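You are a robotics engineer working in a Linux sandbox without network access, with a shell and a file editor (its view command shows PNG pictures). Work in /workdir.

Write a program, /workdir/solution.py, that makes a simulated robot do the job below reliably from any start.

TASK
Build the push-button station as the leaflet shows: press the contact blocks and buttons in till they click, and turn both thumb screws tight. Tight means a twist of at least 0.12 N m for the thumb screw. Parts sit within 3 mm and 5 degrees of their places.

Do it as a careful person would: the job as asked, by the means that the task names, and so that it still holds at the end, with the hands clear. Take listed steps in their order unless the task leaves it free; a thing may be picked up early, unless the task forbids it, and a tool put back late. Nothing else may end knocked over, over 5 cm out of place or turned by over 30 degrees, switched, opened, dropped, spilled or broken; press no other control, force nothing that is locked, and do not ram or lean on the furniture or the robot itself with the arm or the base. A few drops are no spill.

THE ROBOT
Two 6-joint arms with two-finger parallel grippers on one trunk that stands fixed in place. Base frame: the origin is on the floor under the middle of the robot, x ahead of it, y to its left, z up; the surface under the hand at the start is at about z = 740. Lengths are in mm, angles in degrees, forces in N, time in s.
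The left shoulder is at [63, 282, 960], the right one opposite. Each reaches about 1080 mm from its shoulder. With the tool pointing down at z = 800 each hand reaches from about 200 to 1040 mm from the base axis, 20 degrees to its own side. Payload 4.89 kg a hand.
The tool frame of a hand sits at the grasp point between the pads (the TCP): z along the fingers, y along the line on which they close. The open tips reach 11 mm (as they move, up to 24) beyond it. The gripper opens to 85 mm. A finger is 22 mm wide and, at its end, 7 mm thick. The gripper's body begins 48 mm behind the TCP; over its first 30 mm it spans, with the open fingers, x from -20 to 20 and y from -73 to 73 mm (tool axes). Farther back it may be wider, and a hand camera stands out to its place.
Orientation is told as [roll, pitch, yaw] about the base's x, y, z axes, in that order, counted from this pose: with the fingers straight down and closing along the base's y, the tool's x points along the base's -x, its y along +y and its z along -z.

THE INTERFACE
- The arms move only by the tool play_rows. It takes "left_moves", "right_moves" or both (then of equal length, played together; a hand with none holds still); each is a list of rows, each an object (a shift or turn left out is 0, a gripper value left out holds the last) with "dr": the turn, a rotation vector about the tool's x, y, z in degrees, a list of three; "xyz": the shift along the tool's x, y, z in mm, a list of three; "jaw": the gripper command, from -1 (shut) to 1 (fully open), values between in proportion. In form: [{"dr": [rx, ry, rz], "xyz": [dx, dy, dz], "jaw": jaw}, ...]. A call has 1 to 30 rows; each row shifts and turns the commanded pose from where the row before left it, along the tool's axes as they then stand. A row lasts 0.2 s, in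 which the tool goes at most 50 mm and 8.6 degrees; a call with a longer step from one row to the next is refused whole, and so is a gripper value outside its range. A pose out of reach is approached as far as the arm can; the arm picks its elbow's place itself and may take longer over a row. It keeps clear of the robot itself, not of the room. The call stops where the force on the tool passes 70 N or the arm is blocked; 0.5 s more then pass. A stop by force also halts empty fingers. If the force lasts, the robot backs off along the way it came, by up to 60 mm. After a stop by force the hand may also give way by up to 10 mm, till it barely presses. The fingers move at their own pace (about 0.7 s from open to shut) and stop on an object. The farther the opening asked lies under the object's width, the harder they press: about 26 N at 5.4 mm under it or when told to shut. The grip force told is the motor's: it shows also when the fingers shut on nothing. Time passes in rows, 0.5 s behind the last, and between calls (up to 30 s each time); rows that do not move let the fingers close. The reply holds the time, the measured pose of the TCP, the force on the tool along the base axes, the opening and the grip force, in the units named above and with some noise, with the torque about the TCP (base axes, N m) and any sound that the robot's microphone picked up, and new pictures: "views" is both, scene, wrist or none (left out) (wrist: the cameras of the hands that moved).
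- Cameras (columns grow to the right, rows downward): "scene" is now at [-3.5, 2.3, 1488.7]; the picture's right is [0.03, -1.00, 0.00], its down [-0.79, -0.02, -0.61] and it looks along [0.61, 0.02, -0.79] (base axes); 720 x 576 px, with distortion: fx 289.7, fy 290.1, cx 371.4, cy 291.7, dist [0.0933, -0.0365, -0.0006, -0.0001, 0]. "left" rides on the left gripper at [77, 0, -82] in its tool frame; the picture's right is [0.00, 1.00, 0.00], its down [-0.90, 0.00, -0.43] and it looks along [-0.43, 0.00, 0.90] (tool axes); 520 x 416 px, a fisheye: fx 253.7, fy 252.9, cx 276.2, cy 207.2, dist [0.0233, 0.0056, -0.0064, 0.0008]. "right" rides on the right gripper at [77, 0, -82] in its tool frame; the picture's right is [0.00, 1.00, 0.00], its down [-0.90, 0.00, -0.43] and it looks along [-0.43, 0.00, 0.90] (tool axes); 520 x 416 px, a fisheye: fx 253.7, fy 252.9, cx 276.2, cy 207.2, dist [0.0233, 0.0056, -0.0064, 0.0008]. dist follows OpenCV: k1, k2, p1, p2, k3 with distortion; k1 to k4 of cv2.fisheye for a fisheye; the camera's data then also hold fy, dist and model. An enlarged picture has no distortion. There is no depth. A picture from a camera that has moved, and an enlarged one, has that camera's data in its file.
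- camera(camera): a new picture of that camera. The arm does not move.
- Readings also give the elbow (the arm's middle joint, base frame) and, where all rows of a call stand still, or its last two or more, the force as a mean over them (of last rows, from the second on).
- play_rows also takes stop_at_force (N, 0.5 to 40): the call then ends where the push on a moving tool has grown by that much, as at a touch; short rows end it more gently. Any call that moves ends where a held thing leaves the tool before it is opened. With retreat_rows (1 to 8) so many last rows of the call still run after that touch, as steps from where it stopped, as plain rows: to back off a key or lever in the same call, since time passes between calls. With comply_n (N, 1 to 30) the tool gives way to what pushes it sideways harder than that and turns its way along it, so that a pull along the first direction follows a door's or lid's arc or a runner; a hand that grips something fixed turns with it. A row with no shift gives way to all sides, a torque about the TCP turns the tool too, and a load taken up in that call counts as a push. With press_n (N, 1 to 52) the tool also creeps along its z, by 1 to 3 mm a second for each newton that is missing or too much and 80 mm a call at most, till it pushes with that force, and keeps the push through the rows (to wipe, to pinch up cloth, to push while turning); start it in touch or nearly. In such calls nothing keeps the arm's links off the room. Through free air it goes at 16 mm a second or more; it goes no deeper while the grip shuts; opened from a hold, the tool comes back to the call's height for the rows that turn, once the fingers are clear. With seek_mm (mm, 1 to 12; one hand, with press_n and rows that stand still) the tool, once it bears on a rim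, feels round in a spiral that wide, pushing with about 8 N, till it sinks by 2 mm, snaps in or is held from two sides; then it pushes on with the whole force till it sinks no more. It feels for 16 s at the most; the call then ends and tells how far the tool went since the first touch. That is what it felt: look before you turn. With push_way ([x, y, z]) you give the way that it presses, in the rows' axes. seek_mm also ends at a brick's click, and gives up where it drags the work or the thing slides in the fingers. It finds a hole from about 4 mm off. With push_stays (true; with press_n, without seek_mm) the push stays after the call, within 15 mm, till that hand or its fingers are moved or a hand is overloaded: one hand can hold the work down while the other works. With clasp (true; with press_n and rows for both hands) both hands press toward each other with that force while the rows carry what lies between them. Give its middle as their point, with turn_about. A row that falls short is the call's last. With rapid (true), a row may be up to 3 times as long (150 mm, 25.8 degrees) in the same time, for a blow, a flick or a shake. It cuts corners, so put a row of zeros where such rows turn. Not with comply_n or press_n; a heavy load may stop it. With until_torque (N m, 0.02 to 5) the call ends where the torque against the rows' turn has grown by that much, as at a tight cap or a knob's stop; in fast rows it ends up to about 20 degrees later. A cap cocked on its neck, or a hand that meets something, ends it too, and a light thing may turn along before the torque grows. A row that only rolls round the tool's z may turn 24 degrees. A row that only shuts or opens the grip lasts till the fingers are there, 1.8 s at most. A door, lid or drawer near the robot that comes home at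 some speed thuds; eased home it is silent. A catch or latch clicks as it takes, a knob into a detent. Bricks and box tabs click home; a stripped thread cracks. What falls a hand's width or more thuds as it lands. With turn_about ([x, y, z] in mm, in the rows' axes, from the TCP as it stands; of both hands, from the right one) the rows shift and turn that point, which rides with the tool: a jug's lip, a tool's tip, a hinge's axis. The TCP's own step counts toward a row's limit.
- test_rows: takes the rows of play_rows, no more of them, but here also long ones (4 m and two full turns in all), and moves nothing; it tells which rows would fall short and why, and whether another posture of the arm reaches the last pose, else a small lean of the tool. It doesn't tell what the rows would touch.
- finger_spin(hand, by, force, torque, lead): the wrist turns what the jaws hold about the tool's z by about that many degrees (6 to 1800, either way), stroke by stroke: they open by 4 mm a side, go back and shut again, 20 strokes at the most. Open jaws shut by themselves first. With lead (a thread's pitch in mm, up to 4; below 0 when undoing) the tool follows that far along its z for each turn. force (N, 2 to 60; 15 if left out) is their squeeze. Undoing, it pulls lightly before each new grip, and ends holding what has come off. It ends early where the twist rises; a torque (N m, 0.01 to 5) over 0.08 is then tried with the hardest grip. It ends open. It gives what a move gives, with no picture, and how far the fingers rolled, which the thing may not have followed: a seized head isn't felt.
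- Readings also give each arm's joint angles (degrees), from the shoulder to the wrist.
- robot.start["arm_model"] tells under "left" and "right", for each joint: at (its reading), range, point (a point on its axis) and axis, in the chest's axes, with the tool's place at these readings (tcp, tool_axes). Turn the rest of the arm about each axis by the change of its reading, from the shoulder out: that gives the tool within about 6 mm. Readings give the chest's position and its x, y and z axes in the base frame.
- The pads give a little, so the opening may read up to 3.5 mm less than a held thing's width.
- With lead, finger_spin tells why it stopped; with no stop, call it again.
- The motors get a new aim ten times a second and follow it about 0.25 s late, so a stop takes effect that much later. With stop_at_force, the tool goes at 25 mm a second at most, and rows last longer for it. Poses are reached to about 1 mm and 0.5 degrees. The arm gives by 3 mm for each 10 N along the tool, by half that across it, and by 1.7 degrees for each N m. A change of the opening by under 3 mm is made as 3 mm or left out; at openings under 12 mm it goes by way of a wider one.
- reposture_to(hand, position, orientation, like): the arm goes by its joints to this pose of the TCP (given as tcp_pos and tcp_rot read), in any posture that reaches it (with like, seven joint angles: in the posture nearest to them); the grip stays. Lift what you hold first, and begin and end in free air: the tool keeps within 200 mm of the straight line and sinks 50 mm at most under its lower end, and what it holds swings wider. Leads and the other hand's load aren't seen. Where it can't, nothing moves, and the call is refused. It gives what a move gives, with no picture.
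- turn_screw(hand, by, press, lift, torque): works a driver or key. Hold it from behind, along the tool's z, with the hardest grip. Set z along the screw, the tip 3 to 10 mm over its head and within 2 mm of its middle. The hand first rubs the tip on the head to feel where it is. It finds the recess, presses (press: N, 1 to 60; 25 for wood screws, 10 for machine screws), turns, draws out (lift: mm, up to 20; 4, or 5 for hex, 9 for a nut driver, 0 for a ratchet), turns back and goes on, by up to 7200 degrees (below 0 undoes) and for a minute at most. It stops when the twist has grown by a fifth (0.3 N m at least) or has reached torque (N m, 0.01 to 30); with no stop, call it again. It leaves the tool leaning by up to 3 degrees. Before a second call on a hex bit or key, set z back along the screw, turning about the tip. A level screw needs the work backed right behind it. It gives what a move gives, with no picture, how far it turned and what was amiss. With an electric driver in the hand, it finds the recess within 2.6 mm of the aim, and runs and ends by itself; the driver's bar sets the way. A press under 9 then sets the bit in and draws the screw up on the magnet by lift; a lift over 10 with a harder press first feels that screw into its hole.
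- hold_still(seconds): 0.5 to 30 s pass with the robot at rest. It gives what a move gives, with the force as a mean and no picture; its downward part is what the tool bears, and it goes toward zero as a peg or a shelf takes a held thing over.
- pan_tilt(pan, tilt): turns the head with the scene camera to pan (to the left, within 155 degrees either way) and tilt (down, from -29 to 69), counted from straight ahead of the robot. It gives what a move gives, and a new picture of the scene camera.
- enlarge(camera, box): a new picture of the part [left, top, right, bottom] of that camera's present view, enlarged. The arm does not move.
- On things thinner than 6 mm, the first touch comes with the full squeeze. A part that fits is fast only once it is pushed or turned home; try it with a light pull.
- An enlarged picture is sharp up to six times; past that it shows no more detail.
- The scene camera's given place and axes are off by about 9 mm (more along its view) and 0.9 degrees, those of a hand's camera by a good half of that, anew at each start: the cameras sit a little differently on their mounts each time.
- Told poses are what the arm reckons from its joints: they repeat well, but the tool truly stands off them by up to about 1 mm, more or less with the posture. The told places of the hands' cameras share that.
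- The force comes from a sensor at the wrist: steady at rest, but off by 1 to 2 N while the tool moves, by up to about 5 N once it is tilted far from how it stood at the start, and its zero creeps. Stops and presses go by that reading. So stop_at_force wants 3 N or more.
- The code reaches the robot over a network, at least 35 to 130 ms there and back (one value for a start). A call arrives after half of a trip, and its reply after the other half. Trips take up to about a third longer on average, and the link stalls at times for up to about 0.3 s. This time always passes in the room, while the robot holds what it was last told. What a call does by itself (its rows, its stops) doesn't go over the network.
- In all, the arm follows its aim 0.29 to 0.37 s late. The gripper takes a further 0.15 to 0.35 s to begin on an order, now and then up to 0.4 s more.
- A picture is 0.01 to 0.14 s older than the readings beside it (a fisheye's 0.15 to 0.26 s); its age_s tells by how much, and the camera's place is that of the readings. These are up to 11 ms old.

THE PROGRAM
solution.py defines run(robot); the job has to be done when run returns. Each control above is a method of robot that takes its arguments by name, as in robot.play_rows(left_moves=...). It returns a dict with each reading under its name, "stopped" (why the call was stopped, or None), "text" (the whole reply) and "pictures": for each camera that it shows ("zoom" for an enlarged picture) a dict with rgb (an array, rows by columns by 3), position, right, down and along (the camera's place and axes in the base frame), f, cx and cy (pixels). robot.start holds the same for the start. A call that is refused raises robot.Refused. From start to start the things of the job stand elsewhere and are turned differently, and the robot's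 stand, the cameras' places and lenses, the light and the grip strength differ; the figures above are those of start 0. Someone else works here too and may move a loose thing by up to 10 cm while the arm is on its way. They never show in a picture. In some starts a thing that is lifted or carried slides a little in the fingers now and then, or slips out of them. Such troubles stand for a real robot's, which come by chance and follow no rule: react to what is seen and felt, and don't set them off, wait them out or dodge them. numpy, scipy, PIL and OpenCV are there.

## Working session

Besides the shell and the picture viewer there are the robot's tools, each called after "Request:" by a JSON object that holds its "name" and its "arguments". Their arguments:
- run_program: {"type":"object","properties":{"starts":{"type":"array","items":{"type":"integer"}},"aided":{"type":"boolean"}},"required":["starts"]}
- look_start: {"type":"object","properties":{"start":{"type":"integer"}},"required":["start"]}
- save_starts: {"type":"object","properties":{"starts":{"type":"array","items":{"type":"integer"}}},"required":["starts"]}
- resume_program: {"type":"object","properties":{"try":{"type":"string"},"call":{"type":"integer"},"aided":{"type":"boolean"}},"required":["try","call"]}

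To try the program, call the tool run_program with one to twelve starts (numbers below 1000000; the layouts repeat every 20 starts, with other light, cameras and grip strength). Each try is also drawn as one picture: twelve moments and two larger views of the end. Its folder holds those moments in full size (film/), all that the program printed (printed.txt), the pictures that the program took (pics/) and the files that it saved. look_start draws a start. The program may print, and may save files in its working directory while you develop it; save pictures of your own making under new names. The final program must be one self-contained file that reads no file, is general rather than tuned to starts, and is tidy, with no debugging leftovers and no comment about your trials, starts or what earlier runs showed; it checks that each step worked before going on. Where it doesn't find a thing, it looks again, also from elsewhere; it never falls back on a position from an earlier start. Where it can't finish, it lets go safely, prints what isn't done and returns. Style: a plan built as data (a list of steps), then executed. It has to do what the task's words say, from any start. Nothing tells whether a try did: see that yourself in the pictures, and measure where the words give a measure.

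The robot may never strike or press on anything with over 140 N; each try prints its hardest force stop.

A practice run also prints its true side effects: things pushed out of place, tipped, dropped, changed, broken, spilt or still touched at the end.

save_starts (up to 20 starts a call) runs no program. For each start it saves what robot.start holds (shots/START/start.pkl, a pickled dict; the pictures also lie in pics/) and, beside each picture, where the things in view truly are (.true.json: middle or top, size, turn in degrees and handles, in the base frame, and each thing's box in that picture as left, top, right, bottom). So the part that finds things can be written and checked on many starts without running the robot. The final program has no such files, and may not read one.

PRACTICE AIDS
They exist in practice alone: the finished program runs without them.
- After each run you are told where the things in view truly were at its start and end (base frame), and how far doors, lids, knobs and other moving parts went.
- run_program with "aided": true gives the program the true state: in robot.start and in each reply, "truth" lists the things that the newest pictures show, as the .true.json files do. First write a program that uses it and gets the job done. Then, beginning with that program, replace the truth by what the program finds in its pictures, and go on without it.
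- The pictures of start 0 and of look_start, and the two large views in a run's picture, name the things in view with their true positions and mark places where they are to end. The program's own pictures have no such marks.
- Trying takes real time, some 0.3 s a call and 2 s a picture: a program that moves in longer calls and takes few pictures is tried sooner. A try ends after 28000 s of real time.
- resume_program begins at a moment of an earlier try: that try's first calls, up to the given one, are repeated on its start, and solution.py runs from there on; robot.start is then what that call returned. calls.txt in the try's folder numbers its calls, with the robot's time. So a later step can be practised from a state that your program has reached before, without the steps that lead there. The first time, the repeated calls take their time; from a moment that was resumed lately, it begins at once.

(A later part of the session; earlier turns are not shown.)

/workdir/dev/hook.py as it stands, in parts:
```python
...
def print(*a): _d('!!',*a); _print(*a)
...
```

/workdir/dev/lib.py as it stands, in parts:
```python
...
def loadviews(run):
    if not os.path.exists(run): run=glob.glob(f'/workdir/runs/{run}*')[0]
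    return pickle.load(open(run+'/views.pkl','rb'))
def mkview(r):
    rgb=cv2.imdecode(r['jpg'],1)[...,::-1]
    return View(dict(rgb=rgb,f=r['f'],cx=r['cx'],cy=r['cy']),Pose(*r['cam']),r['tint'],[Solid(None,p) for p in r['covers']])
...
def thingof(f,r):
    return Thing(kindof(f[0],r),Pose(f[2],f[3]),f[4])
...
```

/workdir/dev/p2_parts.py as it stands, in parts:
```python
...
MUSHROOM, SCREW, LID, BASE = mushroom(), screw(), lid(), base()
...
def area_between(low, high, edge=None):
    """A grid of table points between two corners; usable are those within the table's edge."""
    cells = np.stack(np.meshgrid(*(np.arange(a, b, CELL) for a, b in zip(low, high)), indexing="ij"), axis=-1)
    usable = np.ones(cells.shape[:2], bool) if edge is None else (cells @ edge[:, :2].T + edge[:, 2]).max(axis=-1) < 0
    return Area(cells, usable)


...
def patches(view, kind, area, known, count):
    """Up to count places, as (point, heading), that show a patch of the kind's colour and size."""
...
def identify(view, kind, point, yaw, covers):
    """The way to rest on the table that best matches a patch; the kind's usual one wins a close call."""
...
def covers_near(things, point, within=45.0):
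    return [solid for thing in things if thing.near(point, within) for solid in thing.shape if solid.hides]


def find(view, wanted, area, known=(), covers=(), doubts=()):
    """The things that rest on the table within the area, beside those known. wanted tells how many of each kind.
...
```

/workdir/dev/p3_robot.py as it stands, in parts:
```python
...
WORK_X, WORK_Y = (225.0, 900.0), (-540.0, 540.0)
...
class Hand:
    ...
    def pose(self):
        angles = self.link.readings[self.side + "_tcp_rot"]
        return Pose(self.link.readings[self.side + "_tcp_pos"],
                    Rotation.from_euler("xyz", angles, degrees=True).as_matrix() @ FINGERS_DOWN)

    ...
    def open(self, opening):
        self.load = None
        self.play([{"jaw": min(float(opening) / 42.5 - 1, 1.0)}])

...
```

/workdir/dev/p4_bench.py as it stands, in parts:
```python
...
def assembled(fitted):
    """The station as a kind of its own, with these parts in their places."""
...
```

```bash
cd /workdir; cat dev/p5_job.py; cat dev/hook.py; cat dev/build.sh
```

```text
# ---------------------------------------------------------------- the steps

TIGHT, THREAD = 0.22, 0.8
ATTEMPTS = 12

Step = namedtuple("Step", "title action kind place joint", defaults=(None, None, None))
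# Heights of a part above its place. hover: where it is lined up; mouth: where it meets the rim;
# guided: below this it may feel round for the way in; slack: where it comes to rest before it is secured.
Joint = namedtuple("Joint", "hover mouth guided slack yaws secure")


def get_ready(bench, step):
    """Finds the parts and learns how the three cameras sit."""
    bench.things = []
    bench.survey()
    targets = [bench.station, next((thing for thing in bench.things if thing.kind is LID), bench.station)]
    targets = min((targets, targets[::-1]), key=lambda pair: max(hand.span(t.middle) for hand, t in zip(bench.hands, pair)))
    found = [bench.calibrate(hand, target) for hand, target in zip(bench.hands, targets)]
    clear_away(bench, step)
    bench.head.correct(found)
    bench.things = list({thing.kind: thing for thing in found}.values())
    bench.station = next(thing for thing in found if thing.kind is not LID)


def sight_station(bench, hand, view, station=None):
    """The station's exact pose in this view."""
    covers, station = hand.held.shape if hand.load else (), station or bench.station
    poses = [station.pose @ Pose(R=turn(Z * yaw)) for yaw in (-2, 0, 2)]
    _, start = search([view], station.kind.shape, poses, 9, covers)[0]
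    found = refitted([view], Thing(station.kind, start), covers, ON_LEVEL, 2.0)
    if found.score < 0.3:
        raise Setback("the station is not where it was seen")
    bench.replace(bench.station, Thing(bench.station.kind, level(*found.pose.p[:2], TABLE, found.pose.yaw)))
    return found.pose


def hover(bench, hand, step):
    """Takes the hand above a part's place; returns that place, turned the way that suits the hand."""
    bench.park(bench.other(hand))
    tool = hand.load.pose.inverse() if hand.load else tool_at(step.kind.grips[0])
    places = [step.place @ Pose(R=turn(Z * yaw)) for yaw in step.joint.yaws]
    goals = [bench.station.pose @ place @ tool for place in places]
    aside = Pose(Y * 68 * (step.kind is LID and hand.load is not None))
    options = [[hand.within_span((goal @ aside).shifted(Z * step.joint.hover)), goal.shifted(Z * step.joint.mouth)] for goal in goals]
    return places[bench.go(hand, options, None if hand.load else step.kind.grips[0].width + 10, bench.station)]


def look_at_place(bench, hand, step):
    middle = (bench.station.pose @ step.place)(step.kind.middle)
    if hand.load:
        middle = (middle + hand.held.middle) / 2
    return hand.look(middle, 100 + step.kind.patch[0] * 1.3)


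def insert(bench, hand, step):
    """Lines the held part up with its place and lowers it in as far as it goes freely."""
    joint = step.joint
    place = hover(bench, hand, step)
    view = look_at_place(bench, hand, step)
    hand.check_load(view)
    goal = sight_station(bench, hand, view) @ place @ hand.load.pose.inverse()
    if lean_of(goal) > 25:
        bench.set_down(hand)
        raise Setback(f"the {step.kind.name} sits too askew in the fingers")
    hand.follow([goal.shifted(Z * (joint.mouth + 20))], step=20)
    hand.follow([goal.shifted(Z * (joint.mouth + 3))], within=0.4, step=10)
    hand.feel(goal.shifted(Z * -2), step=2)

    def height():
        return hand.pose.p[2] - goal.p[2]

    entered = joint.slack + max(1.6, (joint.mouth - joint.slack) / 4)
    if entered < height() < joint.guided:
        hand.press(7, seek=3)
    if entered < height():
        raise Setback(f"the {step.kind.name} did not go in")


def misfit(bench, hand, step):
    """Looks how a part sits: (mm aside, mm too high, degrees askew), or None if it is not about there."""
    if not hand.load:
        hover(bench, hand, step)
    view = look_at_place(bench, hand, step)
    if hand.load:
        hand.check_load(view)
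        home, part = sight_station(bench, hand, view) @ step.place, hand.held
    else:
        sight = sight_station(bench, hand, view, Thing(assembled(bench.fitted + [(step.kind, step.place)]), bench.station.pose))
        home = (bench.station.pose if step.kind is LID else sight) @ step.place
        covers = covers_near([Thing(bench.station.kind, sight)], home.p) if step.kind is not LID else ()
        parts = [refitted([view], Thing(step.kind, home.shifted(Z * z)), covers, (0.5, 0.5, 3, 2, 2, 2), 2.0)
                 for z in (0, step.joint.slack + 3)]
        part = max(parts, key=lambda thing: thing.score)
        if part.score < 0.3:
            return None
    offset = home.inverse() @ part.pose
    return length(offset.p[:2]), offset.p[2], np.degrees(np.arccos(min(offset.R[2, 2], 1)))


def sits(measured, height):
    return measured is not None and measured[0] < 2.0 and measured[1] < height and measured[2] < 4


def snap_in(bench, hand, step):
    """Presses a part home: in the grip, and if no click comes, with the shut finger tips on its top."""
    def clicked():
        return any(sound in bench.link.sounds for sound in ("snap", "click"))

    if hand.load:
        for seek in (None, 3):
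            if not clicked():
                hand.press(19, seek)
        if not clicked() and not sits(misfit(bench, hand, step), step.joint.slack + 1.6):
            raise Setback(f"the {step.kind.name} is stuck on the rim")
        hand.let_go()
    if not clicked():
        if not sits(misfit(bench, hand, step), step.joint.slack + 2):
            raise Setback(f"the {step.kind.name} does not stand in its place")
        goal = Pose((bench.station.pose @ step.place)(Z * (step.kind.height + tip_of(0))), tool_axes(hand.pose.yaw))
        hand.shut()
        hand.follow([goal.shifted(Z * 8)], within=0.6, step=15)
        hand.feel(goal.shifted(Z * -3), step=2)
        hand.press(36)
        hand.back_off()


def lay_on(bench, hand, step):
    if hand.load:
        hand.press(8)
        hand.let_go()


def tighten(bench, hand, step):
    """Turns a thumb screw down with the fingers till the twist is there."""
    if hand.load:
        hand.let_go()
    if not sits(misfit(bench, hand, step), step.joint.slack + 3):
        raise Setback("the thumb screw is not in its hole")
    point = (bench.station.pose @ step.place @ tool_at(step.kind.grips[0])).p
    hand.follow([Pose(point + Z * 20, tool_axes(hand.pose.yaw))], within=0.6)
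    if hand.feel(Pose(point, tool_axes(hand.pose.yaw))) > 2:
        raise Setback("the fingers did not get round the thumb screw")
    for _ in range(5):
        hand.follow([Pose(point, tool_axes(hand.pose.yaw))], within=0.6)
        stopped = bench.link.call("finger_spin", hand=hand.side, by=1080, torque=TIGHT, lead=THREAD)["stopped"]
        if stopped:
            break
    hand.back_off()
    if "torque asked" not in (stopped or ""):
        raise Setback(f"the thumb screw did not come tight: {stopped or 'it keeps turning'}")


def already_there(bench, hand, step):
    """Looks for a part that has ended up in or on the station; tells whether it stands in its place."""
    station = bench.station
    bench.things = [thing for thing in bench.things if thing.kind is not step.kind or not station.near(thing.middle, 45)]
    stray = bench.locate(hand, step.kind, station.middle, 150)
    if stray is None or length(stray.middle - (station.pose @ step.place)(step.kind.middle)) > step.joint.slack + 5:
        return False
    bench.replace(stray)
    if sits(misfit(bench, hand, step), step.joint.slack + 2):
        return True
    bench.replace(None, stray)
    return False


def fit_part(bench, step):
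    """Fetches a part, puts it into its place, secures it and checks how it sits."""
    if bench.holder and bench.holder.grip.use == "fit" and not bench.measure(bench.holder, bench.station, 110):
        bench.set_down(bench.holder)
    if not bench.holder:
        bench.survey()
    point = (bench.station.pose @ step.place).p
    hand = bench.handiest(point)[0]
    if bench.holder or not bench.wary or not already_there(bench, hand, step):
        hand = bench.fetch(step.kind, [hand] + [other for other in bench.hands if other.reaches(point)])
        insert(bench, hand, step)
    step.joint.secure(bench, hand, step)
    if not sits(misfit(bench, hand, step), 2.5):
        raise Setback(f"the {step.kind.name} does not sit right")
    bench.add_to_station(step.kind, step.place)


def clear_away(bench, step):
    if bench.holder:
        bench.set_down(bench.holder)
    for hand in bench.hands:
        bench.park(hand)


def recover(bench):
    """Frees the hands from whatever they touch, the empty one first."""
    for hand in sorted(bench.hands, key=lambda hand: hand.load is not None):
        if hand.load and not hand.holds():
            hand.load = None
        hand.leeway, hand.fumbles = UNSURE, hand.fumbles + 1
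        if hand.pose.p[2] < TABLE + 130 or lean_of(hand.pose) > 30:
            hand.back_off(45)


SEAT = Joint(hover=45, mouth=4.3, guided=7, slack=1.2, yaws=(0, 180), secure=snap_in)
POSTS = Joint(hover=55, mouth=22, guided=25, slack=0, yaws=(0,), secure=lay_on)
BOSS = Joint(hover=42, mouth=16, guided=13.8, slack=4.8, yaws=range(0, 360, 45), secure=tighten)
BORE = Joint(hover=46, mouth=14, guided=17, slack=1.2, yaws=(90, 270, 70, 110, 250, 290), secure=snap_in)

PLAN = [
    Step("finding the parts", get_ready),
    Step("first green contact block", fit_part, GREEN_BLOCK, Pose((SEATS[0], 0, FLOOR)), SEAT),
    Step("second green contact block", fit_part, GREEN_BLOCK, Pose((SEATS[1], 0, FLOOR)), SEAT),
    Step("third green contact block", fit_part, GREEN_BLOCK, Pose((SEATS[2], 0, FLOOR)), SEAT),
    Step("red contact block", fit_part, RED_BLOCK, Pose((SEATS[3], 0, FLOOR)), SEAT),
    Step("lid", fit_part, LID, Pose((0, 0, RIM)), POSTS),
    Step("first thumb screw", fit_part, SCREW, Pose((HOLES[0], 0, DECK - 16)), BOSS),
    Step("second thumb screw", fit_part, SCREW, Pose((HOLES[1], 0, DECK - 16)), BOSS),
    Step("green button", fit_part, GREEN_BUTTON, Pose((SEATS[0], 0, DECK - 14)), BORE),
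    Step("blue button", fit_part, BLUE_BUTTON, Pose((SEATS[1], 0, DECK - 14)), BORE),
    Step("white button", fit_part, WHITE_BUTTON, Pose((SEATS[2], 0, DECK - 14)), BORE),
    Step("mushroom button", fit_part, MUSHROOM, Pose((SEATS[3], 0, DECK - 14)), BORE),
    Step("taking the hands away", clear_away),
]


def carry_out(bench, step):
    """Tries a step till it has worked; tells whether it has."""
    bench.link.sounds = ""
    for attempt in range(ATTEMPTS):
        bench.wary = attempt > 0
        try:
            if bench.wary:
                recover(bench)
            step.action(bench, step)
            return True
        except Setback as setback:
            print(f"{step.title}: {setback}")
    return False


def run(robot):
    bench = Bench(robot, [step.kind for step in PLAN if step.kind])
    for number, step in enumerate(PLAN):
        if not carry_out(bench, step):
            carry_out(bench, PLAN[-1])
            print("Not done:", ", ".join(step.title for step in PLAN[number:-1]) or step.title)
            return
    print("The station is built.")


# ================= dev only =================
import pickle as _pk, time as _tm, traceback as _tb, sys as _sys
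_log=open('dbg.txt','w'); _B={}; _views=[]
def _d(*a):
    b=_B.get('link'); _log.write(f"{b.readings['clock'] if b else 0:.0f} v{_B.get('v','')} "+' '.join(map(str,a))+'\n'); _log.flush()
def _P(p): return f"{np.round(p.p,1).tolist()}/{np.round(turn_of(p.R),1).tolist()}"
def _T(t): return f"<{t.kind.name} t{np.degrees(np.arccos(np.clip(t.pose.R[2,2],-1,1))):.0f} {np.round(t.middle,1).tolist()} y{t.pose.yaw:.1f} s{t.score:.2f}>"
def _F(x):
    if isinstance(x,Thing): return _T(x)
    if isinstance(x,Pose): return _P(x)
    if isinstance(x,Hand): return x.side
    if isinstance(x,Kind): return x.name
    if isinstance(x,Step): return x.title
    if isinstance(x,(Bench,View)): return ''
    if isinstance(x,np.ndarray): return str(np.round(x,1).tolist())
    if isinstance(x,(float,np.floating)): return f'{x:.2f}'
    if isinstance(x,(list,tuple)): return '['+' '.join(_F(y) for y in x[:14])+']'
    return str(x)
def _wrap(owner,name,after=None,args=True):
    f=getattr(owner,name) if owner else globals()[name]
    def g(*a,**k):
        t=_tm.process_time(); r=f(*a,**k)
        _d(name,' '.join(_F(x) for x in a) if args else '','->',_F(r),after(a,r) if after else '',f'({_tm.process_time()-t:.1f}s)' if _tm.process_time()-t>1 else '')
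        return r
    if owner: setattr(owner,name,g)
    else: globals()[name]=g
_call=Link.call
def _c(self,control,**k):
    _B['link']=self; r=_call(self,control,**k)
    if control=='enlarge' and r.get('truth') is not None: _B['truth']=r['truth']
    if 'left the tool' in str(r.get('stopped')): _d('DROP at',r['left_tcp_pos'],r['right_tcp_pos'])
    if r.get('truth'): _B['truth']=r['truth']
    ex={a:b for a,b in r.items() if b and not a.startswith(('clock','text','pictures','truth','chest','head','left_','right_','left joints','right joints','taken','every','stopped in','left hand would','right hand would'))}
    if control=='test_rows' and 'short' in r['text']: _d('  test',r['text'][:150])
    if ex: _d('  ',control,{a:(b.split('; the commanded')[0].replace('the force on the tool changed by as much as was asked','touch')[-90:] if isinstance(b,str) else b) for a,b in ex.items()})
    return r
Link.call=_c
_vi=View.__init__
def _v(self,picture,camera,tint,covers=()):
    _vi(self,picture,camera,tint,covers); b=_B.get('bench')
    self.rec=dict(n=len(_views),jpg=cv2.imencode('.png',picture['rgb'][...,::-1])[1],f=picture['f'],cx=picture['cx'],cy=picture['cy'],cam=(camera.p,camera.R),tint=tint,
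      covers=[s.points for s in covers],truth=_B.get('truth'),clock=_B['link'].readings['clock'],fits=[],who=_sys._getframe(2).f_code.co_name,
      hands={h.side:((h.pose.p,h.pose.R),h.opening,(h.load.kind.name,h.grip.use,h.load.pose.p,h.load.pose.R,h.leeway) if h.load else None) for h in b.hands},fitted=len(b.fitted),things=[(t.kind.name,0,t.pose.p,t.pose.R,t.score) for t in b.things],edge=b.edge)
    _views.append(self.rec); _B['v']=self.rec['n']
View.__init__=_v
_lk=likeness
def likeness(views,thing,covers=()):
    s=_lk(views,thing,covers)
    for view in views: view.rec['fits'].append((thing.kind.name,len(views),thing.pose.p,thing.pose.R,s))
    return s
_bi=Bench.__init__
def _b(self,*a): _B['bench']=self; _bi(self,*a)
Bench.__init__=_b
_seen=[]
def _news(b):
    new=[t for t in b.things if not any(t is o for o in _seen)]; _seen[:]=b.things
    miss=(Counter([STAND,LEAFLET])+b.loose)-Counter(t.kind for t in b.things)
    return (' '.join(_T(t) for t in new) if len(new)<5 else f'{len(new)} new, min score {min(t.score for t in new):.2f} odd '+' '.join(_T(t) for t in new if not np.allclose(t.pose.R[2],t.kind.rests[0].R[2],atol=0.02)))+f' clutter {len(b.clutter)} '+('MISSING '+str([k.name for k in miss.elements()]) if miss else '')
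_wrap(Bench,'survey',lambda a,r:_news(a[0]))
_wrap(Bench,'measure'); _wrap(Bench,'calibrate',lambda a,r:_P(a[1].mount)); _wrap(Bench,'locate',lambda a,r:_tt(r)); _wrap(Bench,'hunt'); _wrap(Bench,'set_down')
def _L(h):
    l=h.load; z=l.pose.R[:,2]; return f"mid{np.round(l.middle,1).tolist()} pitch{np.degrees(np.arctan2(z[0],-z[2])):.1f}"
def _tr(h):
    T=_B.get('truth')
    if not T: return ''
    k=h.load.kind; c=h.held.pose((k.skin.min(axis=0)+k.skin.max(axis=0))/2)
    t=min(T,key=lambda t:length(np.array(t['centre'])-c)); return f"err{np.round(h.pose.R.T@(c-t['centre']),1).tolist()} truetilt {t['tilt']} vs {np.degrees(np.arccos(min(1,h.held.pose.R[2,2]))):.0f}"
def _tt(t):
    T=_B.get('truth')
    if not T or t is None: return ''
    k=t.kind; c=t.pose((k.skin.min(axis=0)+k.skin.max(axis=0))/2); u=min(T,key=lambda u:length(np.array(u['centre'])-c))
    return f"true {u['name']} err{np.round(c-u['centre'],1).tolist()} tilt {u['tilt']}"
_wrap(Head,'correct',lambda a,r:_P(a[0].error),False)
_wrap(Hand,'take',lambda a,r:f'{a[0].side} {a[0].load.kind.name} {a[0].grip.use}{a[0].grip.width} {a[0].opening} {_L(a[0])} lean{lean_of(a[0].pose):.0f}',False); _wrap(Hand,'check_load',lambda a,r:_L(a[0])+f" s{max(f[4] for f in a[1].rec['fits']):.2f} "+_tr(a[0]))
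_wrap(Hand,'feel',lambda a,r:np.round(a[0].pose.p-a[1].p,1),False); _wrap(Hand,'press',lambda a,r:np.round(a[0].pose.p,1))
_wrap(None,'sight_station',lambda a,r:f"s{a[2].rec['fits'][-1][4]:.2f}"); _wrap(None,'misfit'); _wrap(None,'carry_out')
_print=print
def print(*a): _d('!!',*a); _print(*a)
_run=run
def run(robot):
    try: _run(robot)
    except Exception: _d(_tb.format_exc()); _print('CRASH',_tb.format_exc()[-600:])
    finally: _pk.dump(_views,open('views.pkl','wb'))
#!/bin/bash
# build.sh [final|extra files]
cd /workdir/dev
if [ "$1" = final ]; then cat p[0-9]_*.py > ../solution.py; else cat p[0-9]_*.py hook.py "$@" > ../solution.py; fi
cd .. && python3 -c "import solution" && wc -l solution.py
```

```bash
cd /workdir; cat dev/lib.py dev/t3.py dev/show.py; cat dev/x_att.py
```

```text
"""dev: executes the program parts in one namespace"""
import pickle, glob, json, time, os
from PIL import Image
_D='/workdir/dev/'
for _f in sorted(glob.glob(_D+'p[0-9]_*.py')): exec(compile(open(_f).read(),_f,'exec'))
def campose(p):
    A=np.column_stack([p['right'],p['down'],p['along']]); U,_,V=np.linalg.svd(A)
    return Pose(p['position'],U@V)
def draw(view, shapes, covers=(), size=None, r=1):
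    im=np.clip(view.rgb*170/view.light,0,255).astype(np.uint8).copy()
    for sh in shapes:
        l=outline(view,sh,covers,spacing=4)
        for u,v in view.project(l.points): cv2.circle(im,(int(round(u)),int(round(v))),r,(255,0,255),-1)
    return im if size is None else cv2.resize(im,(size,int(size*im.shape[0]/im.shape[1])),interpolation=cv2.INTER_AREA)
def classes(view):
    cols=dict(green=(0,200,0),red=(230,0,0),blue=(0,0,255),yellow=(240,220,0),table=(150,110,70))
    im=sum(view.maps[k][...,None]*np.array(c) for k,c in cols.items())
    im=im+(view.maps['grey']-view.maps['black']-view.maps['white']).clip(0,1)[...,None]*110+view.maps['white'][...,None]*255
    return im.clip(0,255).astype(np.uint8)
def sheet(ims,cols,out='/workdir/pics/m.png'):
    h=max(i.shape[0] for i in ims); w=max(i.shape[1] for i in ims)
    W=np.zeros((h*((len(ims)+cols-1)//cols),w*cols,3),np.uint8)
    for k,i in enumerate(ims): W[k//cols*h:k//cols*h+i.shape[0],k%cols*w:k%cols*w+i.shape[1]]=i
    Image.fromarray(W).save(out)
KINDS={k.name:k for k in [GREEN_BLOCK,RED_BLOCK,GREEN_BUTTON,BLUE_BUTTON,WHITE_BUTTON,MUSHROOM,SCREW,LID,BASE,STAND,LEAFLET]}
def loadviews(run):
    if not os.path.exists(run): run=glob.glob(f'/workdir/runs/{run}*')[0]
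    return pickle.load(open(run+'/views.pkl','rb'))
def mkview(r):
    rgb=cv2.imdecode(r['jpg'],1)[...,::-1]
    return View(dict(rgb=rgb,f=r['f'],cx=r['cx'],cy=r['cy']),Pose(*r['cam']),r['tint'],[Solid(None,p) for p in r['covers']])
def kindof(name,r):
    if name=='station': return assembled([(s.kind,s.place) for s in PLAN if s.kind][:r['fitted']])
    return KINDS[name]
def thingof(f,r):
    return Thing(kindof(f[0],r),Pose(f[2],f[3]),f[4])
def drawcovers(view,im):
    for s in view.covers:
        h=cv2.convexHull(np.clip(view.project(s.points),-1e4,1e4).astype(np.int32)); cv2.polylines(im,[h],True,(0,255,255),1)
    return im
# offline: scene surveys and in-hand checks on logged views
exec(open('/workdir/dev/lib.py').read())
class FH(Hand):
    def __init__(s,h): s._p=Pose(*h[0]); s._o=h[1]; l=h[2]; s.load=Thing(KINDS[l[0]],Pose(l[2],l[3])) if l else None
    pose=property(lambda s:s._p); opening=property(lambda s:s._o)
for run in ('018_start0','019_start1','019_start2','019_start3'):
    V=loadviews(run); out=[]; last=None
    for r in V:
        held=[h for h in r['hands'].values() if h[2]]
        if r['who']=='look_at_place' and held and held[0][2][1]=='top':
            h=FH(held[0]); name=h.load.kind.name
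            if last==(name,r['fitted']): continue
            last=(name,r['fitted'])
            h.leeway=FROM_HAND if 'block' in name else FROM_TABLE; v=mkview(r); before=h.load.pose; h.check_load(v); d=h.load.pose
            z=d.R[:,2]; z0=before.R[:,2]
            out.append(f"{r['n']}{name[:8]} {np.round(d.p-before.p,1).tolist()} p{np.degrees(np.arctan2(z[0],-z[2])-np.arctan2(z0[0],-z0[2])):.1f} s{likeness([v],h.held):.2f}".replace(', ',','))
    print(run,' | '.join(out))
    r=V[0]; v=mkview(r); t=time.time()
    parts=Counter([s.kind for s in PLAN if s.kind]); wanted=Counter([assembled([]),STAND])+parts
    order = ("yellow", "grey", "green", "red", "blue", "white", "black")
    wanted=dict(sorted(wanted.items(), key=lambda item: (order.index(item[0].colour), not item[0].oblong)))
    known=[thingof(f,r) for f in r['fits'] if f[0]=='leaflet'][:1]
    F=find(v,wanted,area_between((260,-500),(890,520)),known)
    print('   ',len(F),f'{time.time()-t:.1f}s',[(t.kind.name[:7],round(t.score,2),int(np.degrees(np.arccos(t.pose.R[2,2].clip(-1,1))))) for t in F])
# show.py run n1,n2 [size] [c]: views with best fits
import sys; exec(open('/workdir/dev/lib.py').read())
V=loadviews(sys.argv[1]); ns=[int(x) for x in sys.argv[2].split(',')]; size=int(sys.argv[3]) if len(sys.argv)>3 else 420
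mode=sys.argv[4] if len(sys.argv)>4 else ''
ims=[]
for n in ns:
    r=V[n]; v=mkview(r); best=[]
    for f in sorted(r['fits'],key=lambda f:-f[4]):
        t=thingof(f,r)
        if all(length(t.middle-o.middle)>15 or (o.kind.name!=t.kind.name and (o.kind.oblong or t.kind.oblong)) for o in best): best.append(t)
    print(n,r['who'],v.size,[(t.kind.name,round(t.score,2)) for t in best][:16])
    im=drawcovers(v,draw(v,[t.shape for t in best] if 'n' not in mode else []))
    cv2.putText(im,str(n),(5,25),0,0.9,(255,255,0),2)
    rs=lambda im: cv2.resize(im,(size,int(size*im.shape[0]/im.shape[1])),interpolation=cv2.INTER_AREA)
    ims.append(rs(im))
    if 'c' in mode: ims.append(rs(classes(v)))
sheet(ims,max(1,min(len(ims),1400//size)))
ATTEMPTS=4
```

```bash
cd /workdir; cat > /tmp/a.py <<'E'
exec(open('/workdir/dev/lib.py').read())
V=loadviews('018_start0'); r=V[0]; v=mkview(r)
print([(f[0],np.round(f[2]),round(f[4],2)) for f in r['fits'] if f[0] in('station','leaflet','lid')])
st=assembled([])
known=[thingof(f,r) for f in r['fits'] if f[0]=='leaflet'][:1]
area=area_between((260,-500),(890,520))
known+=find(v,{LID:1},area,known)
for p,y in patches(v,st,area,known,2):
    t=identify(v,st,p,y,covers_near(known,p)); print(p,y,t.middle,t.pose.yaw,t.score)
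print(r['truth'] and [(t['name'],t['centre'],t.get('turn')) for t in r['truth'] if 'base' in t['name']])
E
python3 /tmp/a.py; diff <(sed -n '/^def identify/,/^def covers_near/p' dev/old019/p2_parts.py) <(sed -n '/^def identify/,/^def covers_near/p' dev/p2_parts.py)
```

```text
[('leaflet', array([830.,  -1., 740.]), 0.86), ('lid', array([729., -14., 740.]), 0.66), ('lid', array([729., -14., 740.]), 0.51), ('lid', array([710., -51., 740.]), 0.32), ('lid', array([710., -51., 740.]), 0.31), ('lid', array([710., -51., 740.]), 0.32), ('lid', array([710., -51., 740.]), 0.31), ('station', array([572.,  60., 740.]), 0.94), ('station', array([572.,  60., 740.]), 0.77), ('station', array([581.,   2., 740.]), 0.39), ('station', array([581.,   2., 740.]), 0.36), ('station', array([581.,   2., 740.]), 0.39), ('station', array([584.,  -8., 740.]), 0.3)]
[293. 178. 751.] 90 [292.00618939 187.04160373 751.        ] -89.53016910345562 0.21966964752834203
[293. 403. 751.] 90 [296.54411001 400.37867656 751.        ] -93.57740467970636 0.103370964405488
[('station base', [569.0, 43.0, 762.0], None)]
2c2
<     """The rest and pose of this kind that best match a patch; its usual rest wins a close call."""
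---
>     """The way to rest on the table that best matches a patch; the kind's usual one wins a close call."""
7c7
<         return thing.score + benefit * (thing.rest is kind.rests[0])
---
>         return thing.score + benefit * np.allclose(thing.pose.R[2], kind.rests[0].R[2])
11c11
<             yaws = [yaw + half + off for half in range(0, rest.period, 180) for off in (-3, 0, 3)]
---
>             yaws = [yaw + half + off for half in range(0, kind.period, 180) for off in (-3, 0, 3)]
13,18c13,16
<             yaws = np.arange(0, max(rest.period, 1), 15)
<         middle = view.on_level(pixel, TABLE + rest.pose(kind.middle)[2])
<         poses = [level(0, 0, TABLE, angle) @ rest.pose for angle in yaws]
<         poses = [pose.shifted(middle - pose(kind.middle)) for pose in poses]
<         found = search(view, kind.shape, poses, 9 if kind.oblong else 6, covers)
<         matches += [Thing(kind, pose, rest, score) for score, pose in found[:4]]
---
>             yaws = range(0, kind.period if abs(rest.R[2, 2]) > 0.99 else 360, 15)
>         middle = view.on_level(pixel, TABLE + rest(kind.middle)[2])
>         poses = [centred_on(middle, kind, turn(Z * angle) @ rest.R) for angle in yaws]
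>         matches += [Thing(kind, pose, score) for score, pose in search([view], kind.shape, poses, 9 if kind.oblong else 6, covers)[:4]]
20,21c18
<     return max((refitted(view, thing, covers) for thing in best if merit(thing) > 0.7 * merit(best[0])),
<                key=merit, default=Thing(kind, Pose(point)))
---
>     return max((refitted([view], thing, covers) for thing in best if merit(thing) >= merit(best[0]) - 0.2), key=merit)
24,46c21
< def find(view, wanted, area, known=(), covers=(), doubts=()):
<     """The things that show within the area beside those known. wanted tells how many of each kind.
< 
<     doubts are things that were looked for closely in vain; a match there is taken last.
<     """
<     wanted, found = Counter(wanted), []
< 
<     def merit(thing):
<         return thing.score - 0.3 * sum(doubt.kind is thing.kind and length(doubt.middle - thing.middle) < 20 for doubt in doubts)
< 
<     for kind in list(wanted):
<         rivals = [other for other in wanted if (other.colour, other.oblong) == (kind.colour, kind.oblong)]
<         if not wanted[kind]:
<             continue
<         others, options = [*known, *found], []
<         for point, yaw in patches(view, kind, area, others, sum(wanted[rival] for rival in rivals) + 1 + len(doubts)):
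<             near = [*covers, *(solid for thing in others if thing.near(point, 45) for solid in thing.shape)]
<             options.append(max((identify(view, rival, point, yaw, near) for rival in rivals), key=merit))
<         for thing in sorted(options, key=merit, reverse=True):
<             if thing.score > SURE and wanted[thing.kind] and all(length(thing.middle - other.middle) > 15 for other in found):
<                 wanted[thing.kind] -= 1
<                 found.append(thing)
<     return found
---
> def covers_near(things, point, within=45.0):
```

```bash
cd /workdir; cat > /tmp/a.py <<'E'
exec(open('/workdir/dev/lib.py').read())
V=loadviews('018_start0'); r=V[0]; v=mkview(r)
st=assembled([])
known=[thingof(f,r) for f in r['fits'] if f[0]=='leaflet'][:1]
area=area_between(*zip(WORK_X,WORK_Y),V[1]['edge'])
known+=find(v,{LID:1},area,known)
for p,y in patches(v,st,area,known,2):
    t=identify(v,st,p,y,covers_near(known,p)); print(p,y,t.middle,t.pose.yaw,t.score)
E
python3 /tmp/a.py; python3 dev/t3.py 2>&1 | grep -v '^    '
```

```text
018_start0 16green bl [0.2,0.1,0.7] p-0.1 s0.79 | 26green bl [0.2,0.1,0.6] p-0.2 s0.77 | 32green bl [-0.1,0.1,0.0] p0.0 s0.73 | 38red bloc [0.2,0.1,0.6] p-0.3 s0.66 | 47lid [-0.2,-0.2,0.2] p-0.0 s0.51 | 52thumb sc [-0.1,0.1,0.1] p0.1 s0.53
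019_start1 12green bl [0.4,0.1,0.7] p-0.3 s0.74 | 18green bl [0.2,-0.1,-1.0] p-0.3 s0.60 | 28green bl [0.3,0.1,0.5] p-0.3 s0.73 | 34red bloc [0.2,0.1,0.1] p-0.3 s0.61 | 39lid [-0.0,0.2,-0.3] p0.1 s0.55 | 44thumb sc [-0.0,-0.0,-0.7] p0.0 s0.56 | 50thumb sc [-0.1,-0.1,-0.2] p0.0 s0.60 | 56green bu [0.0,0.3,-0.5] p-0.0 s0.71 | 61blue but [0.0,0.2,-0.6] p-0.0 s0.72 | 66white bu [-0.1,-0.1,-3.2] p0.1 s0.36 | 71mushroom [-0.0,0.3,0.3] p0.1 s0.75
019_start2 12green bl [0.5,0.1,1.4] p-0.3 s0.69 | 18green bl [0.2,0.0,0.4] p-0.3 s0.72 | 24green bl [0.3,0.1,2.1] p-0.1 s0.75 | 30red bloc [0.4,0.2,1.1] p-0.1 s0.64 | 35lid [0.1,0.2,0.0] p-0.0 s0.55 | 40thumb sc [-0.0,-0.1,-0.0] p0.0 s0.62 | 48thumb sc [-0.1,-0.1,-0.1] p0.1 s0.59 | 56green bu [0.0,0.1,-0.3] p-0.0 s0.75 | 66blue but [-0.0,-0.1,-0.5] p0.0 s0.69 | 71white bu [-0.0,0.2,-1.2] p0.0 s0.43 | 76mushroom [-0.1,0.2,0.4] p0.1 s0.76
019_start3 12green bl [0.3,0.0,-0.9] p-0.3 s0.64 | 18green bl [0.2,0.0,-0.8] p-0.1 s0.57 | 24green bl [0.1,0.0,0.1] p-0.1 s0.52 | 30red bloc [0.1,-0.2,-0.9] p-0.0 s0.49 | 35lid [-0.0,-0.3,-0.7] p0.1 s0.50 | 40thumb sc [-0.0,-0.2,0.1] p0.0 s0.80 | 48thumb sc [-0.0,-0.2,-0.3] p0.0 s0.66 | 56green bu [0.0,-0.0,-0.4] p-0.0 s0.67 | 61blue but [0.0,-0.1,-0.9] p-0.0 s0.63 | 71white bu [0.0,-0.1,-1.1] p-0.0 s0.45 | 76mushroom [-0.0,-0.1,0.2] p0.1 s0.77Traceback (most recent call last):
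  File "/tmp/a.py", line 5, in <module>
    area=area_between(*zip(WORK_X,WORK_Y),V[1]['edge'])
                                          ~~~~^^^^^^^^
KeyError: 'edge'
```

```bash
cd /workdir; sed -i "s/V\[1\]\['edge'\]/loadviews('019_start1')[1]['edge']/" /tmp/a.py; python3 /tmp/a.py; grep -h -A3 "check_load" runs/019_start2/dbg.txt | grep -E "check_load|feel|press" | cut -c1-170 | head -40
```

```text
81 v11 check_load left  -> None mid[3.6, 0.1, 18.7] pitch-92.2 s0.50 err[-1.2, 0.1, -0.1] truetilt 45 vs 47 
91 v11 feel right [600.1, -220.9, 833.7]/[-0.0, -164.7, -72.2] -> 1.28 [-0.3 -1.1 -0.6] 
104 v12 check_load right  -> None mid[0.3, 0.4, 30.3] pitch-2.2 s0.72 err[0.0, 0.6, 0.1] truetilt 1 vs 2 
109 v12 feel right [524.5, 88.6, 780.9]/[0.7, 177.8, 0.1] 5 -> 4.09 [-0.6  0.2  4. ] 
140 v17 check_load left  -> None mid[4.1, 0.2, 16.6] pitch-95.6 s0.50 err[-0.1, 0.1, -1.2] truetilt 45 vs 50 
148 v17 feel right [600.2, -220.2, 834.8]/[0.3, -162.7, -76.7] -> 1.09 [-0.4 -0.8 -0.6] 
159 v18 check_load right  -> None mid[-0.3, 0.5, 29.6] pitch-1.2 s0.73 err[-0.7, 1.1, 0.8] truetilt 3 vs 2 
166 v18 feel right [523.9, 46.8, 780.0]/[0.6, 178.8, 0.1] 5 -> 5.25 [-0.7  0.2  5.2] 
208 v23 check_load left  -> None mid[5.7, 0.1, 22.5] pitch-91.0 s0.54 err[-1.8, 0.5, 0.1] truetilt 44 vs 46 
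216 v23 feel right [600.5, -221.1, 831.5]/[0.1, 165.8, 70.1] -> 0.37 [-0.1  0.4  0. ] 
228 v24 check_load right  -> None mid[0.5, 0.3, 29.9] pitch-1.8 s0.79 err[-0.2, -0.0, 0.7] truetilt 2 vs 2 
234 v24 feel right [523.5, 1.2, 780.2]/[0.2, 178.2, 0.1] 5 -> 5.26 [-0.2  0.3  5.3] 
273 v29 check_load left  -> None mid[4.1, 0.1, 20.4] pitch-89.9 s0.49 err[0.0, 0.1, -1.3] truetilt 45 vs 45 
281 v29 feel right [600.1, -220.5, 833.4]/[-0.6, -166.2, -68.5] -> 0.55 [-0.  -0.5 -0.2] 
293 v30 check_load right  -> None mid[0.6, 0.3, 29.5] pitch-1.7 s0.67 err[0.1, -0.2, 0.2] truetilt 0 vs 2 
300 v30 feel right [522.2, -43.1, 780.2]/[0.4, 178.3, 0.0] 5 -> 3.02 [0.2 0.3 3. ] 
337 v35 check_load right  -> None mid[0.4, 0.2, 13.6] pitch0.4 s0.55 err[0.9, 0.2, 1.6] truetilt 0 vs 0 
345 v35 feel right [522.8, 20.4, 786.6]/[127.0, -127.2, 0.4] 5 -> 2.29 [ 0.6 -0.3  2.2] 
380 v40 check_load left  -> None mid[-0.1, 0.1, 24.7] pitch0.9 s0.70 err[-1.9, -0.3, 1.2] truetilt 1 vs 1 
386 v40 feel left [524.9, 122.1, 817.9]/[-0.0, -179.1, 0.0] 5 -> 10.55 [ 0.5 -0.1 10.5] 
393 v42 check_load left  -> None mid[0.2, 0.1, 24.3] pitch1.4 s0.71 err[-1.2, -0.6, 1.3] truetilt 1 vs 0 
398 v42 feel left [525.3, 122.1, 817.3]/[0.2, -178.6, 0.1] 5 -> 6.03 [ 0.7 -0.   6. ] 
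603 v48 check_load left  -> None mid[-0.6, 0.1, 24.7] pitch1.1 s0.66 err[-1.7, -0.1, 0.8] truetilt 0 vs 1 
610 v48 feel left [523.1, -81.0, 818.0]/[0.5, -178.9, 0.0] 5 -> 14.70 [ 0.4 -0.1 14.7] 
617 v50 check_load left  -> None mid[-0.7, 0.1, 24.9] pitch1.3 s0.69 err[-1.8, 0.0, 1.1] truetilt 0 vs 0 
624 v50 feel left [522.9, -81.4, 818.3]/[0.5, -178.7, 0.1] 5 -> 4.87 [ 0.5 -0.1  4.8] 
826 v56 check_load right  -> None mid[0.5, 0.2, 17.0] pitch1.1 s0.76 err[0.2, 0.3, -1.0] truetilt 0 vs 1 
833 v56 feel right [523.3, 83.5, 818.8]/[-103.0, -146.5, -0.9] 5 -> 4.32 [-0.2  0.3  4.3] 
902 v65 check_load right  -> None mid[20.5, 0.4, 11.0] pitch72.4 s0.86 err[0.7, 0.3, -2.1] truetilt 29 vs 27 
911 v65 feel left [441.4, -196.5, 833.9]/[0.4, -174.6, 42.6] -> 0.51 [-0.   0.5  0.1] 
923 v66 check_load left  -> None mid[0.7, -0.1, 17.4] pitch1.6 s0.71 err[0.1, 0.7, -2.0] truetilt 2 vs 1 
930 v66 feel left [523.4, 40.8, 819.5]/[-102.5, -146.4, -1.4] 5 -> 4.10 [0.2 0.4 4.1] 
957 v71 check_load right  -> None mid[0.6, 0.2, 17.1] pitch0.2 s0.47 err[0.8, 0.2, -0.7] truetilt 0 vs 0 
964 v71 feel right [522.4, -0.4, 819.0]/[-103.4, -147.1, -0.1] 5 -> 4.21 [-0.1  0.1  4.2] 
994 v76 check_load right  -> None mid[0.0, 0.2, 13.8] pitch-0.1 s0.80 err[-0.3, 0.5, 0.9] truetilt 0 vs 0 
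1001 v76 feel right [521.8, -42.0, 822.9]/[-103.0, 147.5, 0.1] 5 -> 2.86 [ 0.5 -0.1  2.8] Traceback (most recent call last):
  File "/tmp/a.py", line 5, in <module>
    area=area_between(*zip(WORK_X,WORK_Y),loadviews('019_start1')[1]['edge'])
                                          ~~~~~~~~~~~~~~~~~~~~~~~~~~^^^^^^^^
KeyError: 'edge'
```

```bash
cd /workdir; dev/build.sh
```

```text
1609 solution.py
```

Request:
{"name": "run_program", "arguments": {"starts": [0,6,7,14], "aided": true}}

```text
start 0: the program ran to its end; ended at 1869 s after 913 calls; force stops 0; side effects: none; picture: runs/020_start0/film.png
truly, at the start (base frame, mm): station base middle [569.0, 43.0, 762.0], turned 98.0 degrees; station lid middle [722.0, -23.0, 753.0], turned 63.0 degrees; contact block middle [398.0, 67.0, 747.0], turned 76.0 degrees; push button middle [483.0, 2.0, 756.0], turned 165.0 degrees; contact block middle [390.0, 140.0, 747.0], turned 94.0 degrees; push button middle [593.0, -217.0, 756.0], turned -136.0 degrees; contact block middle [532.0, 277.0, 747.0], turned -151.0 degrees; push button middle [699.0, -268.0, 756.0], turned 133.0 degrees; contact block middle [444.0, 257.0, 747.0], turned 6.0 degrees; mushroom button middle [450.0, -248.0, 762.0], turned -17.0 degrees; thumb screw middle [769.0, 222.0, 759.0], turned 100.0 degrees; thumb screw middle [777.0, 173.0, 759.0], turned 100.0 degrees; screw stand middle [773.0, 198.0, 750.0], turned -80.0 degrees; stick box middle [440.0, -525.0, 754.0], turned -90.0 degrees
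truly, at the end (base frame, mm): station base middle [561.0, 38.0, 762.0], turned 98.0 degrees; station lid middle [559.0, 46.0, 775.0], turned 98.0 degrees; contact block middle [568.0, -16.0, 758.0], turned 99.0 degrees; push button middle [569.0, -16.0, 791.0], turned 98.0 degrees; contact block middle [562.0, 25.0, 758.0], turned 98.0 degrees; push button middle [563.0, 25.0, 791.0], turned -71.0 degrees; contact block middle [556.0, 67.0, 758.0], turned 98.0 degrees; push button middle [556.0, 67.0, 791.0], turned -85.0 degrees; contact block middle [550.0, 108.0, 758.0], turned 98.0 degrees; mushroom button middle [550.0, 108.0, 796.0], turned -80.0 degrees; thumb screw middle [545.0, 147.0, 787.0], turned 84.0 degrees; thumb screw middle [574.0, -55.0, 787.0], turned 94.0 degrees
white button: the white button is not where it was seen
white button: the fingers met 0 mm instead of the white button
white button: the white button is not where it was seen
white button: the fingers met something beside the white button
white button: the fingers met 28 mm instead of the white button
white button: the white button is not where it was seen
white button: the white button is not where it was seen
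white button: the white button is not where it was seen
white button: the white button is stuck on the rim
white button: the white button sits too askew in the fingers
The station is built.

start 6: the program ran to its end; ended at 813 s after 355 calls; force stops 0; side effects: none; picture: runs/020_start6/film.png
truly, at the start (base frame, mm): station base middle [708.0, -278.0, 762.0], turned 174.0 degrees; station lid middle [701.0, -93.0, 753.0], turned 83.0 degrees; contact block middle [548.0, 12.0, 747.0], turned 73.0 degrees; push button middle [465.0, -146.0, 756.0], turned -95.0 degrees; contact block middle [513.0, 271.0, 747.0], turned 109.0 degrees; push button middle [658.0, -366.0, 756.0], turned -116.0 degrees; contact block middle [686.0, 79.0, 747.0], turned 61.0 degrees; push button middle [584.0, -88.0, 756.0], turned -96.0 degrees; contact block middle [590.0, 304.0, 747.0], turned -13.0 degrees; mushroom button middle [544.0, -425.0, 762.0], turned 109.0 degrees; thumb screw middle [724.0, 216.0, 759.0], turned 91.0 degrees; thumb screw middle [724.0, 166.0, 759.0], turned 91.0 degrees; stick box middle [490.0, -525.0, 754.0], turned -90.0 degrees; sensor box middle [490.0, -618.0, 758.0], turned -90.0 degrees; wrist camera middle [603.0, -570.0, 758.0], turned -86.0 degrees; shipping label middle [713.0, -580.0, 815.0], turned -90.0 degrees
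truly, at the end (base frame, mm): station base middle [707.0, -281.0, 762.0], turned 174.0 degrees; station lid middle [699.0, -280.0, 775.0], turned 174.0 degrees; contact block middle [761.0, -287.0, 758.0], turned 174.0 degrees; push button middle [465.0, -146.0, 756.0], turned -95.0 degrees; contact block middle [678.0, -278.0, 758.0], turned 174.0 degrees; push button middle [658.0, -366.0, 756.0], turned -116.0 degrees; contact block middle [719.0, -282.0, 758.0], turned 174.0 degrees; push button middle [584.0, -88.0, 756.0], turned -96.0 degrees; contact block middle [636.0, -273.0, 758.0], turned 174.0 degrees; mushroom button middle [544.0, -425.0, 762.0], turned 109.0 degrees; thumb screw middle [724.0, 216.0, 759.0], turned 91.0 degrees; thumb screw middle [724.0, 166.0, 759.0], turned 91.0 degrees
lid: the right hand has no clear way there
lid: the lid slipped out of the right hand
lid: the right hand has no clear way there
lid: the right hand has no clear way there
lid: the right hand has no clear way there
lid: the right hand has no clear way there
lid: the right hand has no clear way there
lid: the right hand has no clear way there
lid: the right hand has no clear way there
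lid: the right hand has no clear way there
lid: the right hand has no clear way there
lid: the right hand has no clear way there
Not done: lid, first thumb screw, second thumb screw, green button, blue button, white button, mushroom button

start 7: the program ran to its end; ended at 1696 s after 797 calls; force stops 0; side effects: none; picture: runs/020_start7/film.png
truly, at the start (base frame, mm): station base middle [430.0, 265.0, 762.0], turned -107.0 degrees; station lid middle [621.0, 68.0, 753.0], turned -85.0 degrees; contact block middle [703.0, 316.0, 747.0], turned 73.0 degrees; push button middle [534.0, -379.0, 756.0], turned 22.0 degrees; contact block middle [619.0, 285.0, 747.0], turned 82.0 degrees; push button middle [419.0, -51.0, 756.0], turned -8.0 degrees; contact block middle [296.0, 44.0, 747.0], turned 131.0 degrees; push button middle [303.0, 177.0, 756.0], turned 52.0 degrees; contact block middle [318.0, 237.0, 747.0], turned 94.0 degrees; mushroom button middle [456.0, -132.0, 762.0], turned -128.0 degrees; thumb screw middle [555.0, 338.0, 759.0], turned 86.0 degrees; thumb screw middle [552.0, 288.0, 759.0], turned 86.0 degrees; screw stand middle [554.0, 313.0, 750.0], turned -94.0 degrees; leaflet middle [800.0, -1.0, 873.0], turned -90.0 degrees; shipping label middle [563.0, -530.0, 815.0], turned -90.0 degrees; label feeder middle [601.0, -530.0, 777.0], turned -90.0 degrees
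truly, at the end (base frame, mm): station base middle [423.0, 268.0, 762.0], turned -109.0 degrees; station lid middle [421.0, 260.0, 775.0], turned -109.0 degrees; contact block middle [414.0, 240.0, 758.0], turned 71.0 degrees; push button middle [441.0, 319.0, 791.0], turned -137.0 degrees; contact block middle [427.0, 280.0, 758.0], turned 71.0 degrees; push button middle [428.0, 280.0, 791.0], turned 55.0 degrees; contact block middle [441.0, 319.0, 758.0], turned 70.0 degrees; push button middle [481.0, 137.0, 756.0], turned 114.0 degrees; contact block middle [400.0, 200.0, 758.0], turned 70.0 degrees; mushroom button middle [456.0, -132.0, 762.0], turned -128.0 degrees; thumb screw middle [388.0, 163.0, 787.0], turned 81.0 degrees; thumb screw middle [454.0, 356.0, 787.0], turned 46.0 degrees
first green contact block: the green block slipped out of the left hand
first green contact block: the left hand was held up: stopped in row 22 (left hand): the arm was blocked (forearm on something outside); the commanded pose is now the measured one
first green contact block: the left hand was held up: stopped in row 4 (left hand): the arm was blocked (forearm on something outside); the commanded pose is now the measured one
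first green contact block: the left hand was held up: stopped in row 4 (left hand): the arm was blocked (forearm on something outside); the commanded pose is now the measured one
green button: the green button slipped out of the right hand
white button: the white button is not where it was seen
white button: the white button did not go in
white button: the fingers met 30 mm instead of the white button
white button: the fingers met 30 mm instead of the white button
white button: the fingers met something beside the white button
white button: the fingers met 30 mm instead of the white button
white button: the fingers met 28 mm instead of the white button
white button: the white button has been moved
white button: the fingers met 30 mm instead of the white button
white button: the fingers met 29 mm instead of the white button
white button: the white button has been moved
white button: the white button is not where it was seen
Not done: white button, mushroom button

start 14: the program ran to its end; ended at 1439 s after 638 calls; force stops 0; side effects: none; picture: runs/020_start14/film.png
truly, at the start (base frame, mm): station base middle [507.0, 60.0, 762.0], turned -102.0 degrees; station lid middle [636.0, 46.0, 753.0], turned -90.0 degrees; contact block middle [480.0, 285.0, 747.0], turned -64.0 degrees; push button middle [381.0, -158.0, 756.0], turned -76.0 degrees; contact block middle [339.0, 442.0, 747.0], turned 172.0 degrees; push button middle [549.0, -141.0, 756.0], turned -127.0 degrees; contact block middle [465.0, 348.0, 747.0], turned 63.0 degrees; push button middle [376.0, 19.0, 756.0], turned 13.0 degrees; contact block middle [311.0, 208.0, 747.0], turned 163.0 degrees; mushroom button middle [397.0, -267.0, 762.0], turned -32.0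 degrees; thumb screw middle [632.0, 360.0, 759.0], turned 104.0 degrees; thumb screw middle [644.0, 312.0, 759.0], turned 104.0 degrees; screw stand middle [638.0, 336.0, 750.0], turned -76.0 degrees; shipping label middle [563.0, -480.0, 815.0], turned -90.0 degrees; label feeder middle [601.0, -480.0, 777.0], turned -90.0 degrees; leaflet middle [795.0, 47.0, 873.0], turned -95.0 degrees
truly, at the end (base frame, mm): station base middle [499.0, 57.0, 762.0], turned -103.0 degrees; station lid middle [497.0, 49.0, 775.0], turned -103.0 degrees; contact block middle [511.0, 110.0, 758.0], turned 76.0 degrees; push button middle [511.0, 110.0, 791.0], turned -36.0 degrees; contact block middle [492.0, 28.0, 758.0], turned 76.0 degrees; push button middle [501.0, 69.0, 791.0], turned -84.0 degrees; contact block middle [502.0, 69.0, 758.0], turned 77.0 degrees; push button middle [376.0, 18.0, 756.0], turned 14.0 degrees; contact block middle [483.0, -13.0, 758.0], turned 77.0 degrees; mushroom button middle [397.0, -267.0, 762.0], turned -32.0 degrees; thumb screw middle [474.0, -51.0, 787.0], turned 67.0 degrees; thumb screw middle [520.0, 148.0, 787.0], turned 91.0 degrees
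white button: the white button is not where it was seen
white button: the white button is not where it was seen
white button: the white button is not where it was seen
white button: the fingers met 28 mm instead of the white button
white button: the white button is not where it was seen
white button: the fingers met 29 mm instead of the white button
white button: the fingers met 28 mm instead of the white button
white button: the white button is not where it was seen
white button: the fingers met 29 mm instead of the white button
white button: the white button is not where it was seen
white button: the white button is not where it was seen
white button: the white button is not where it was seen
Not done: white button, mushroom button
```

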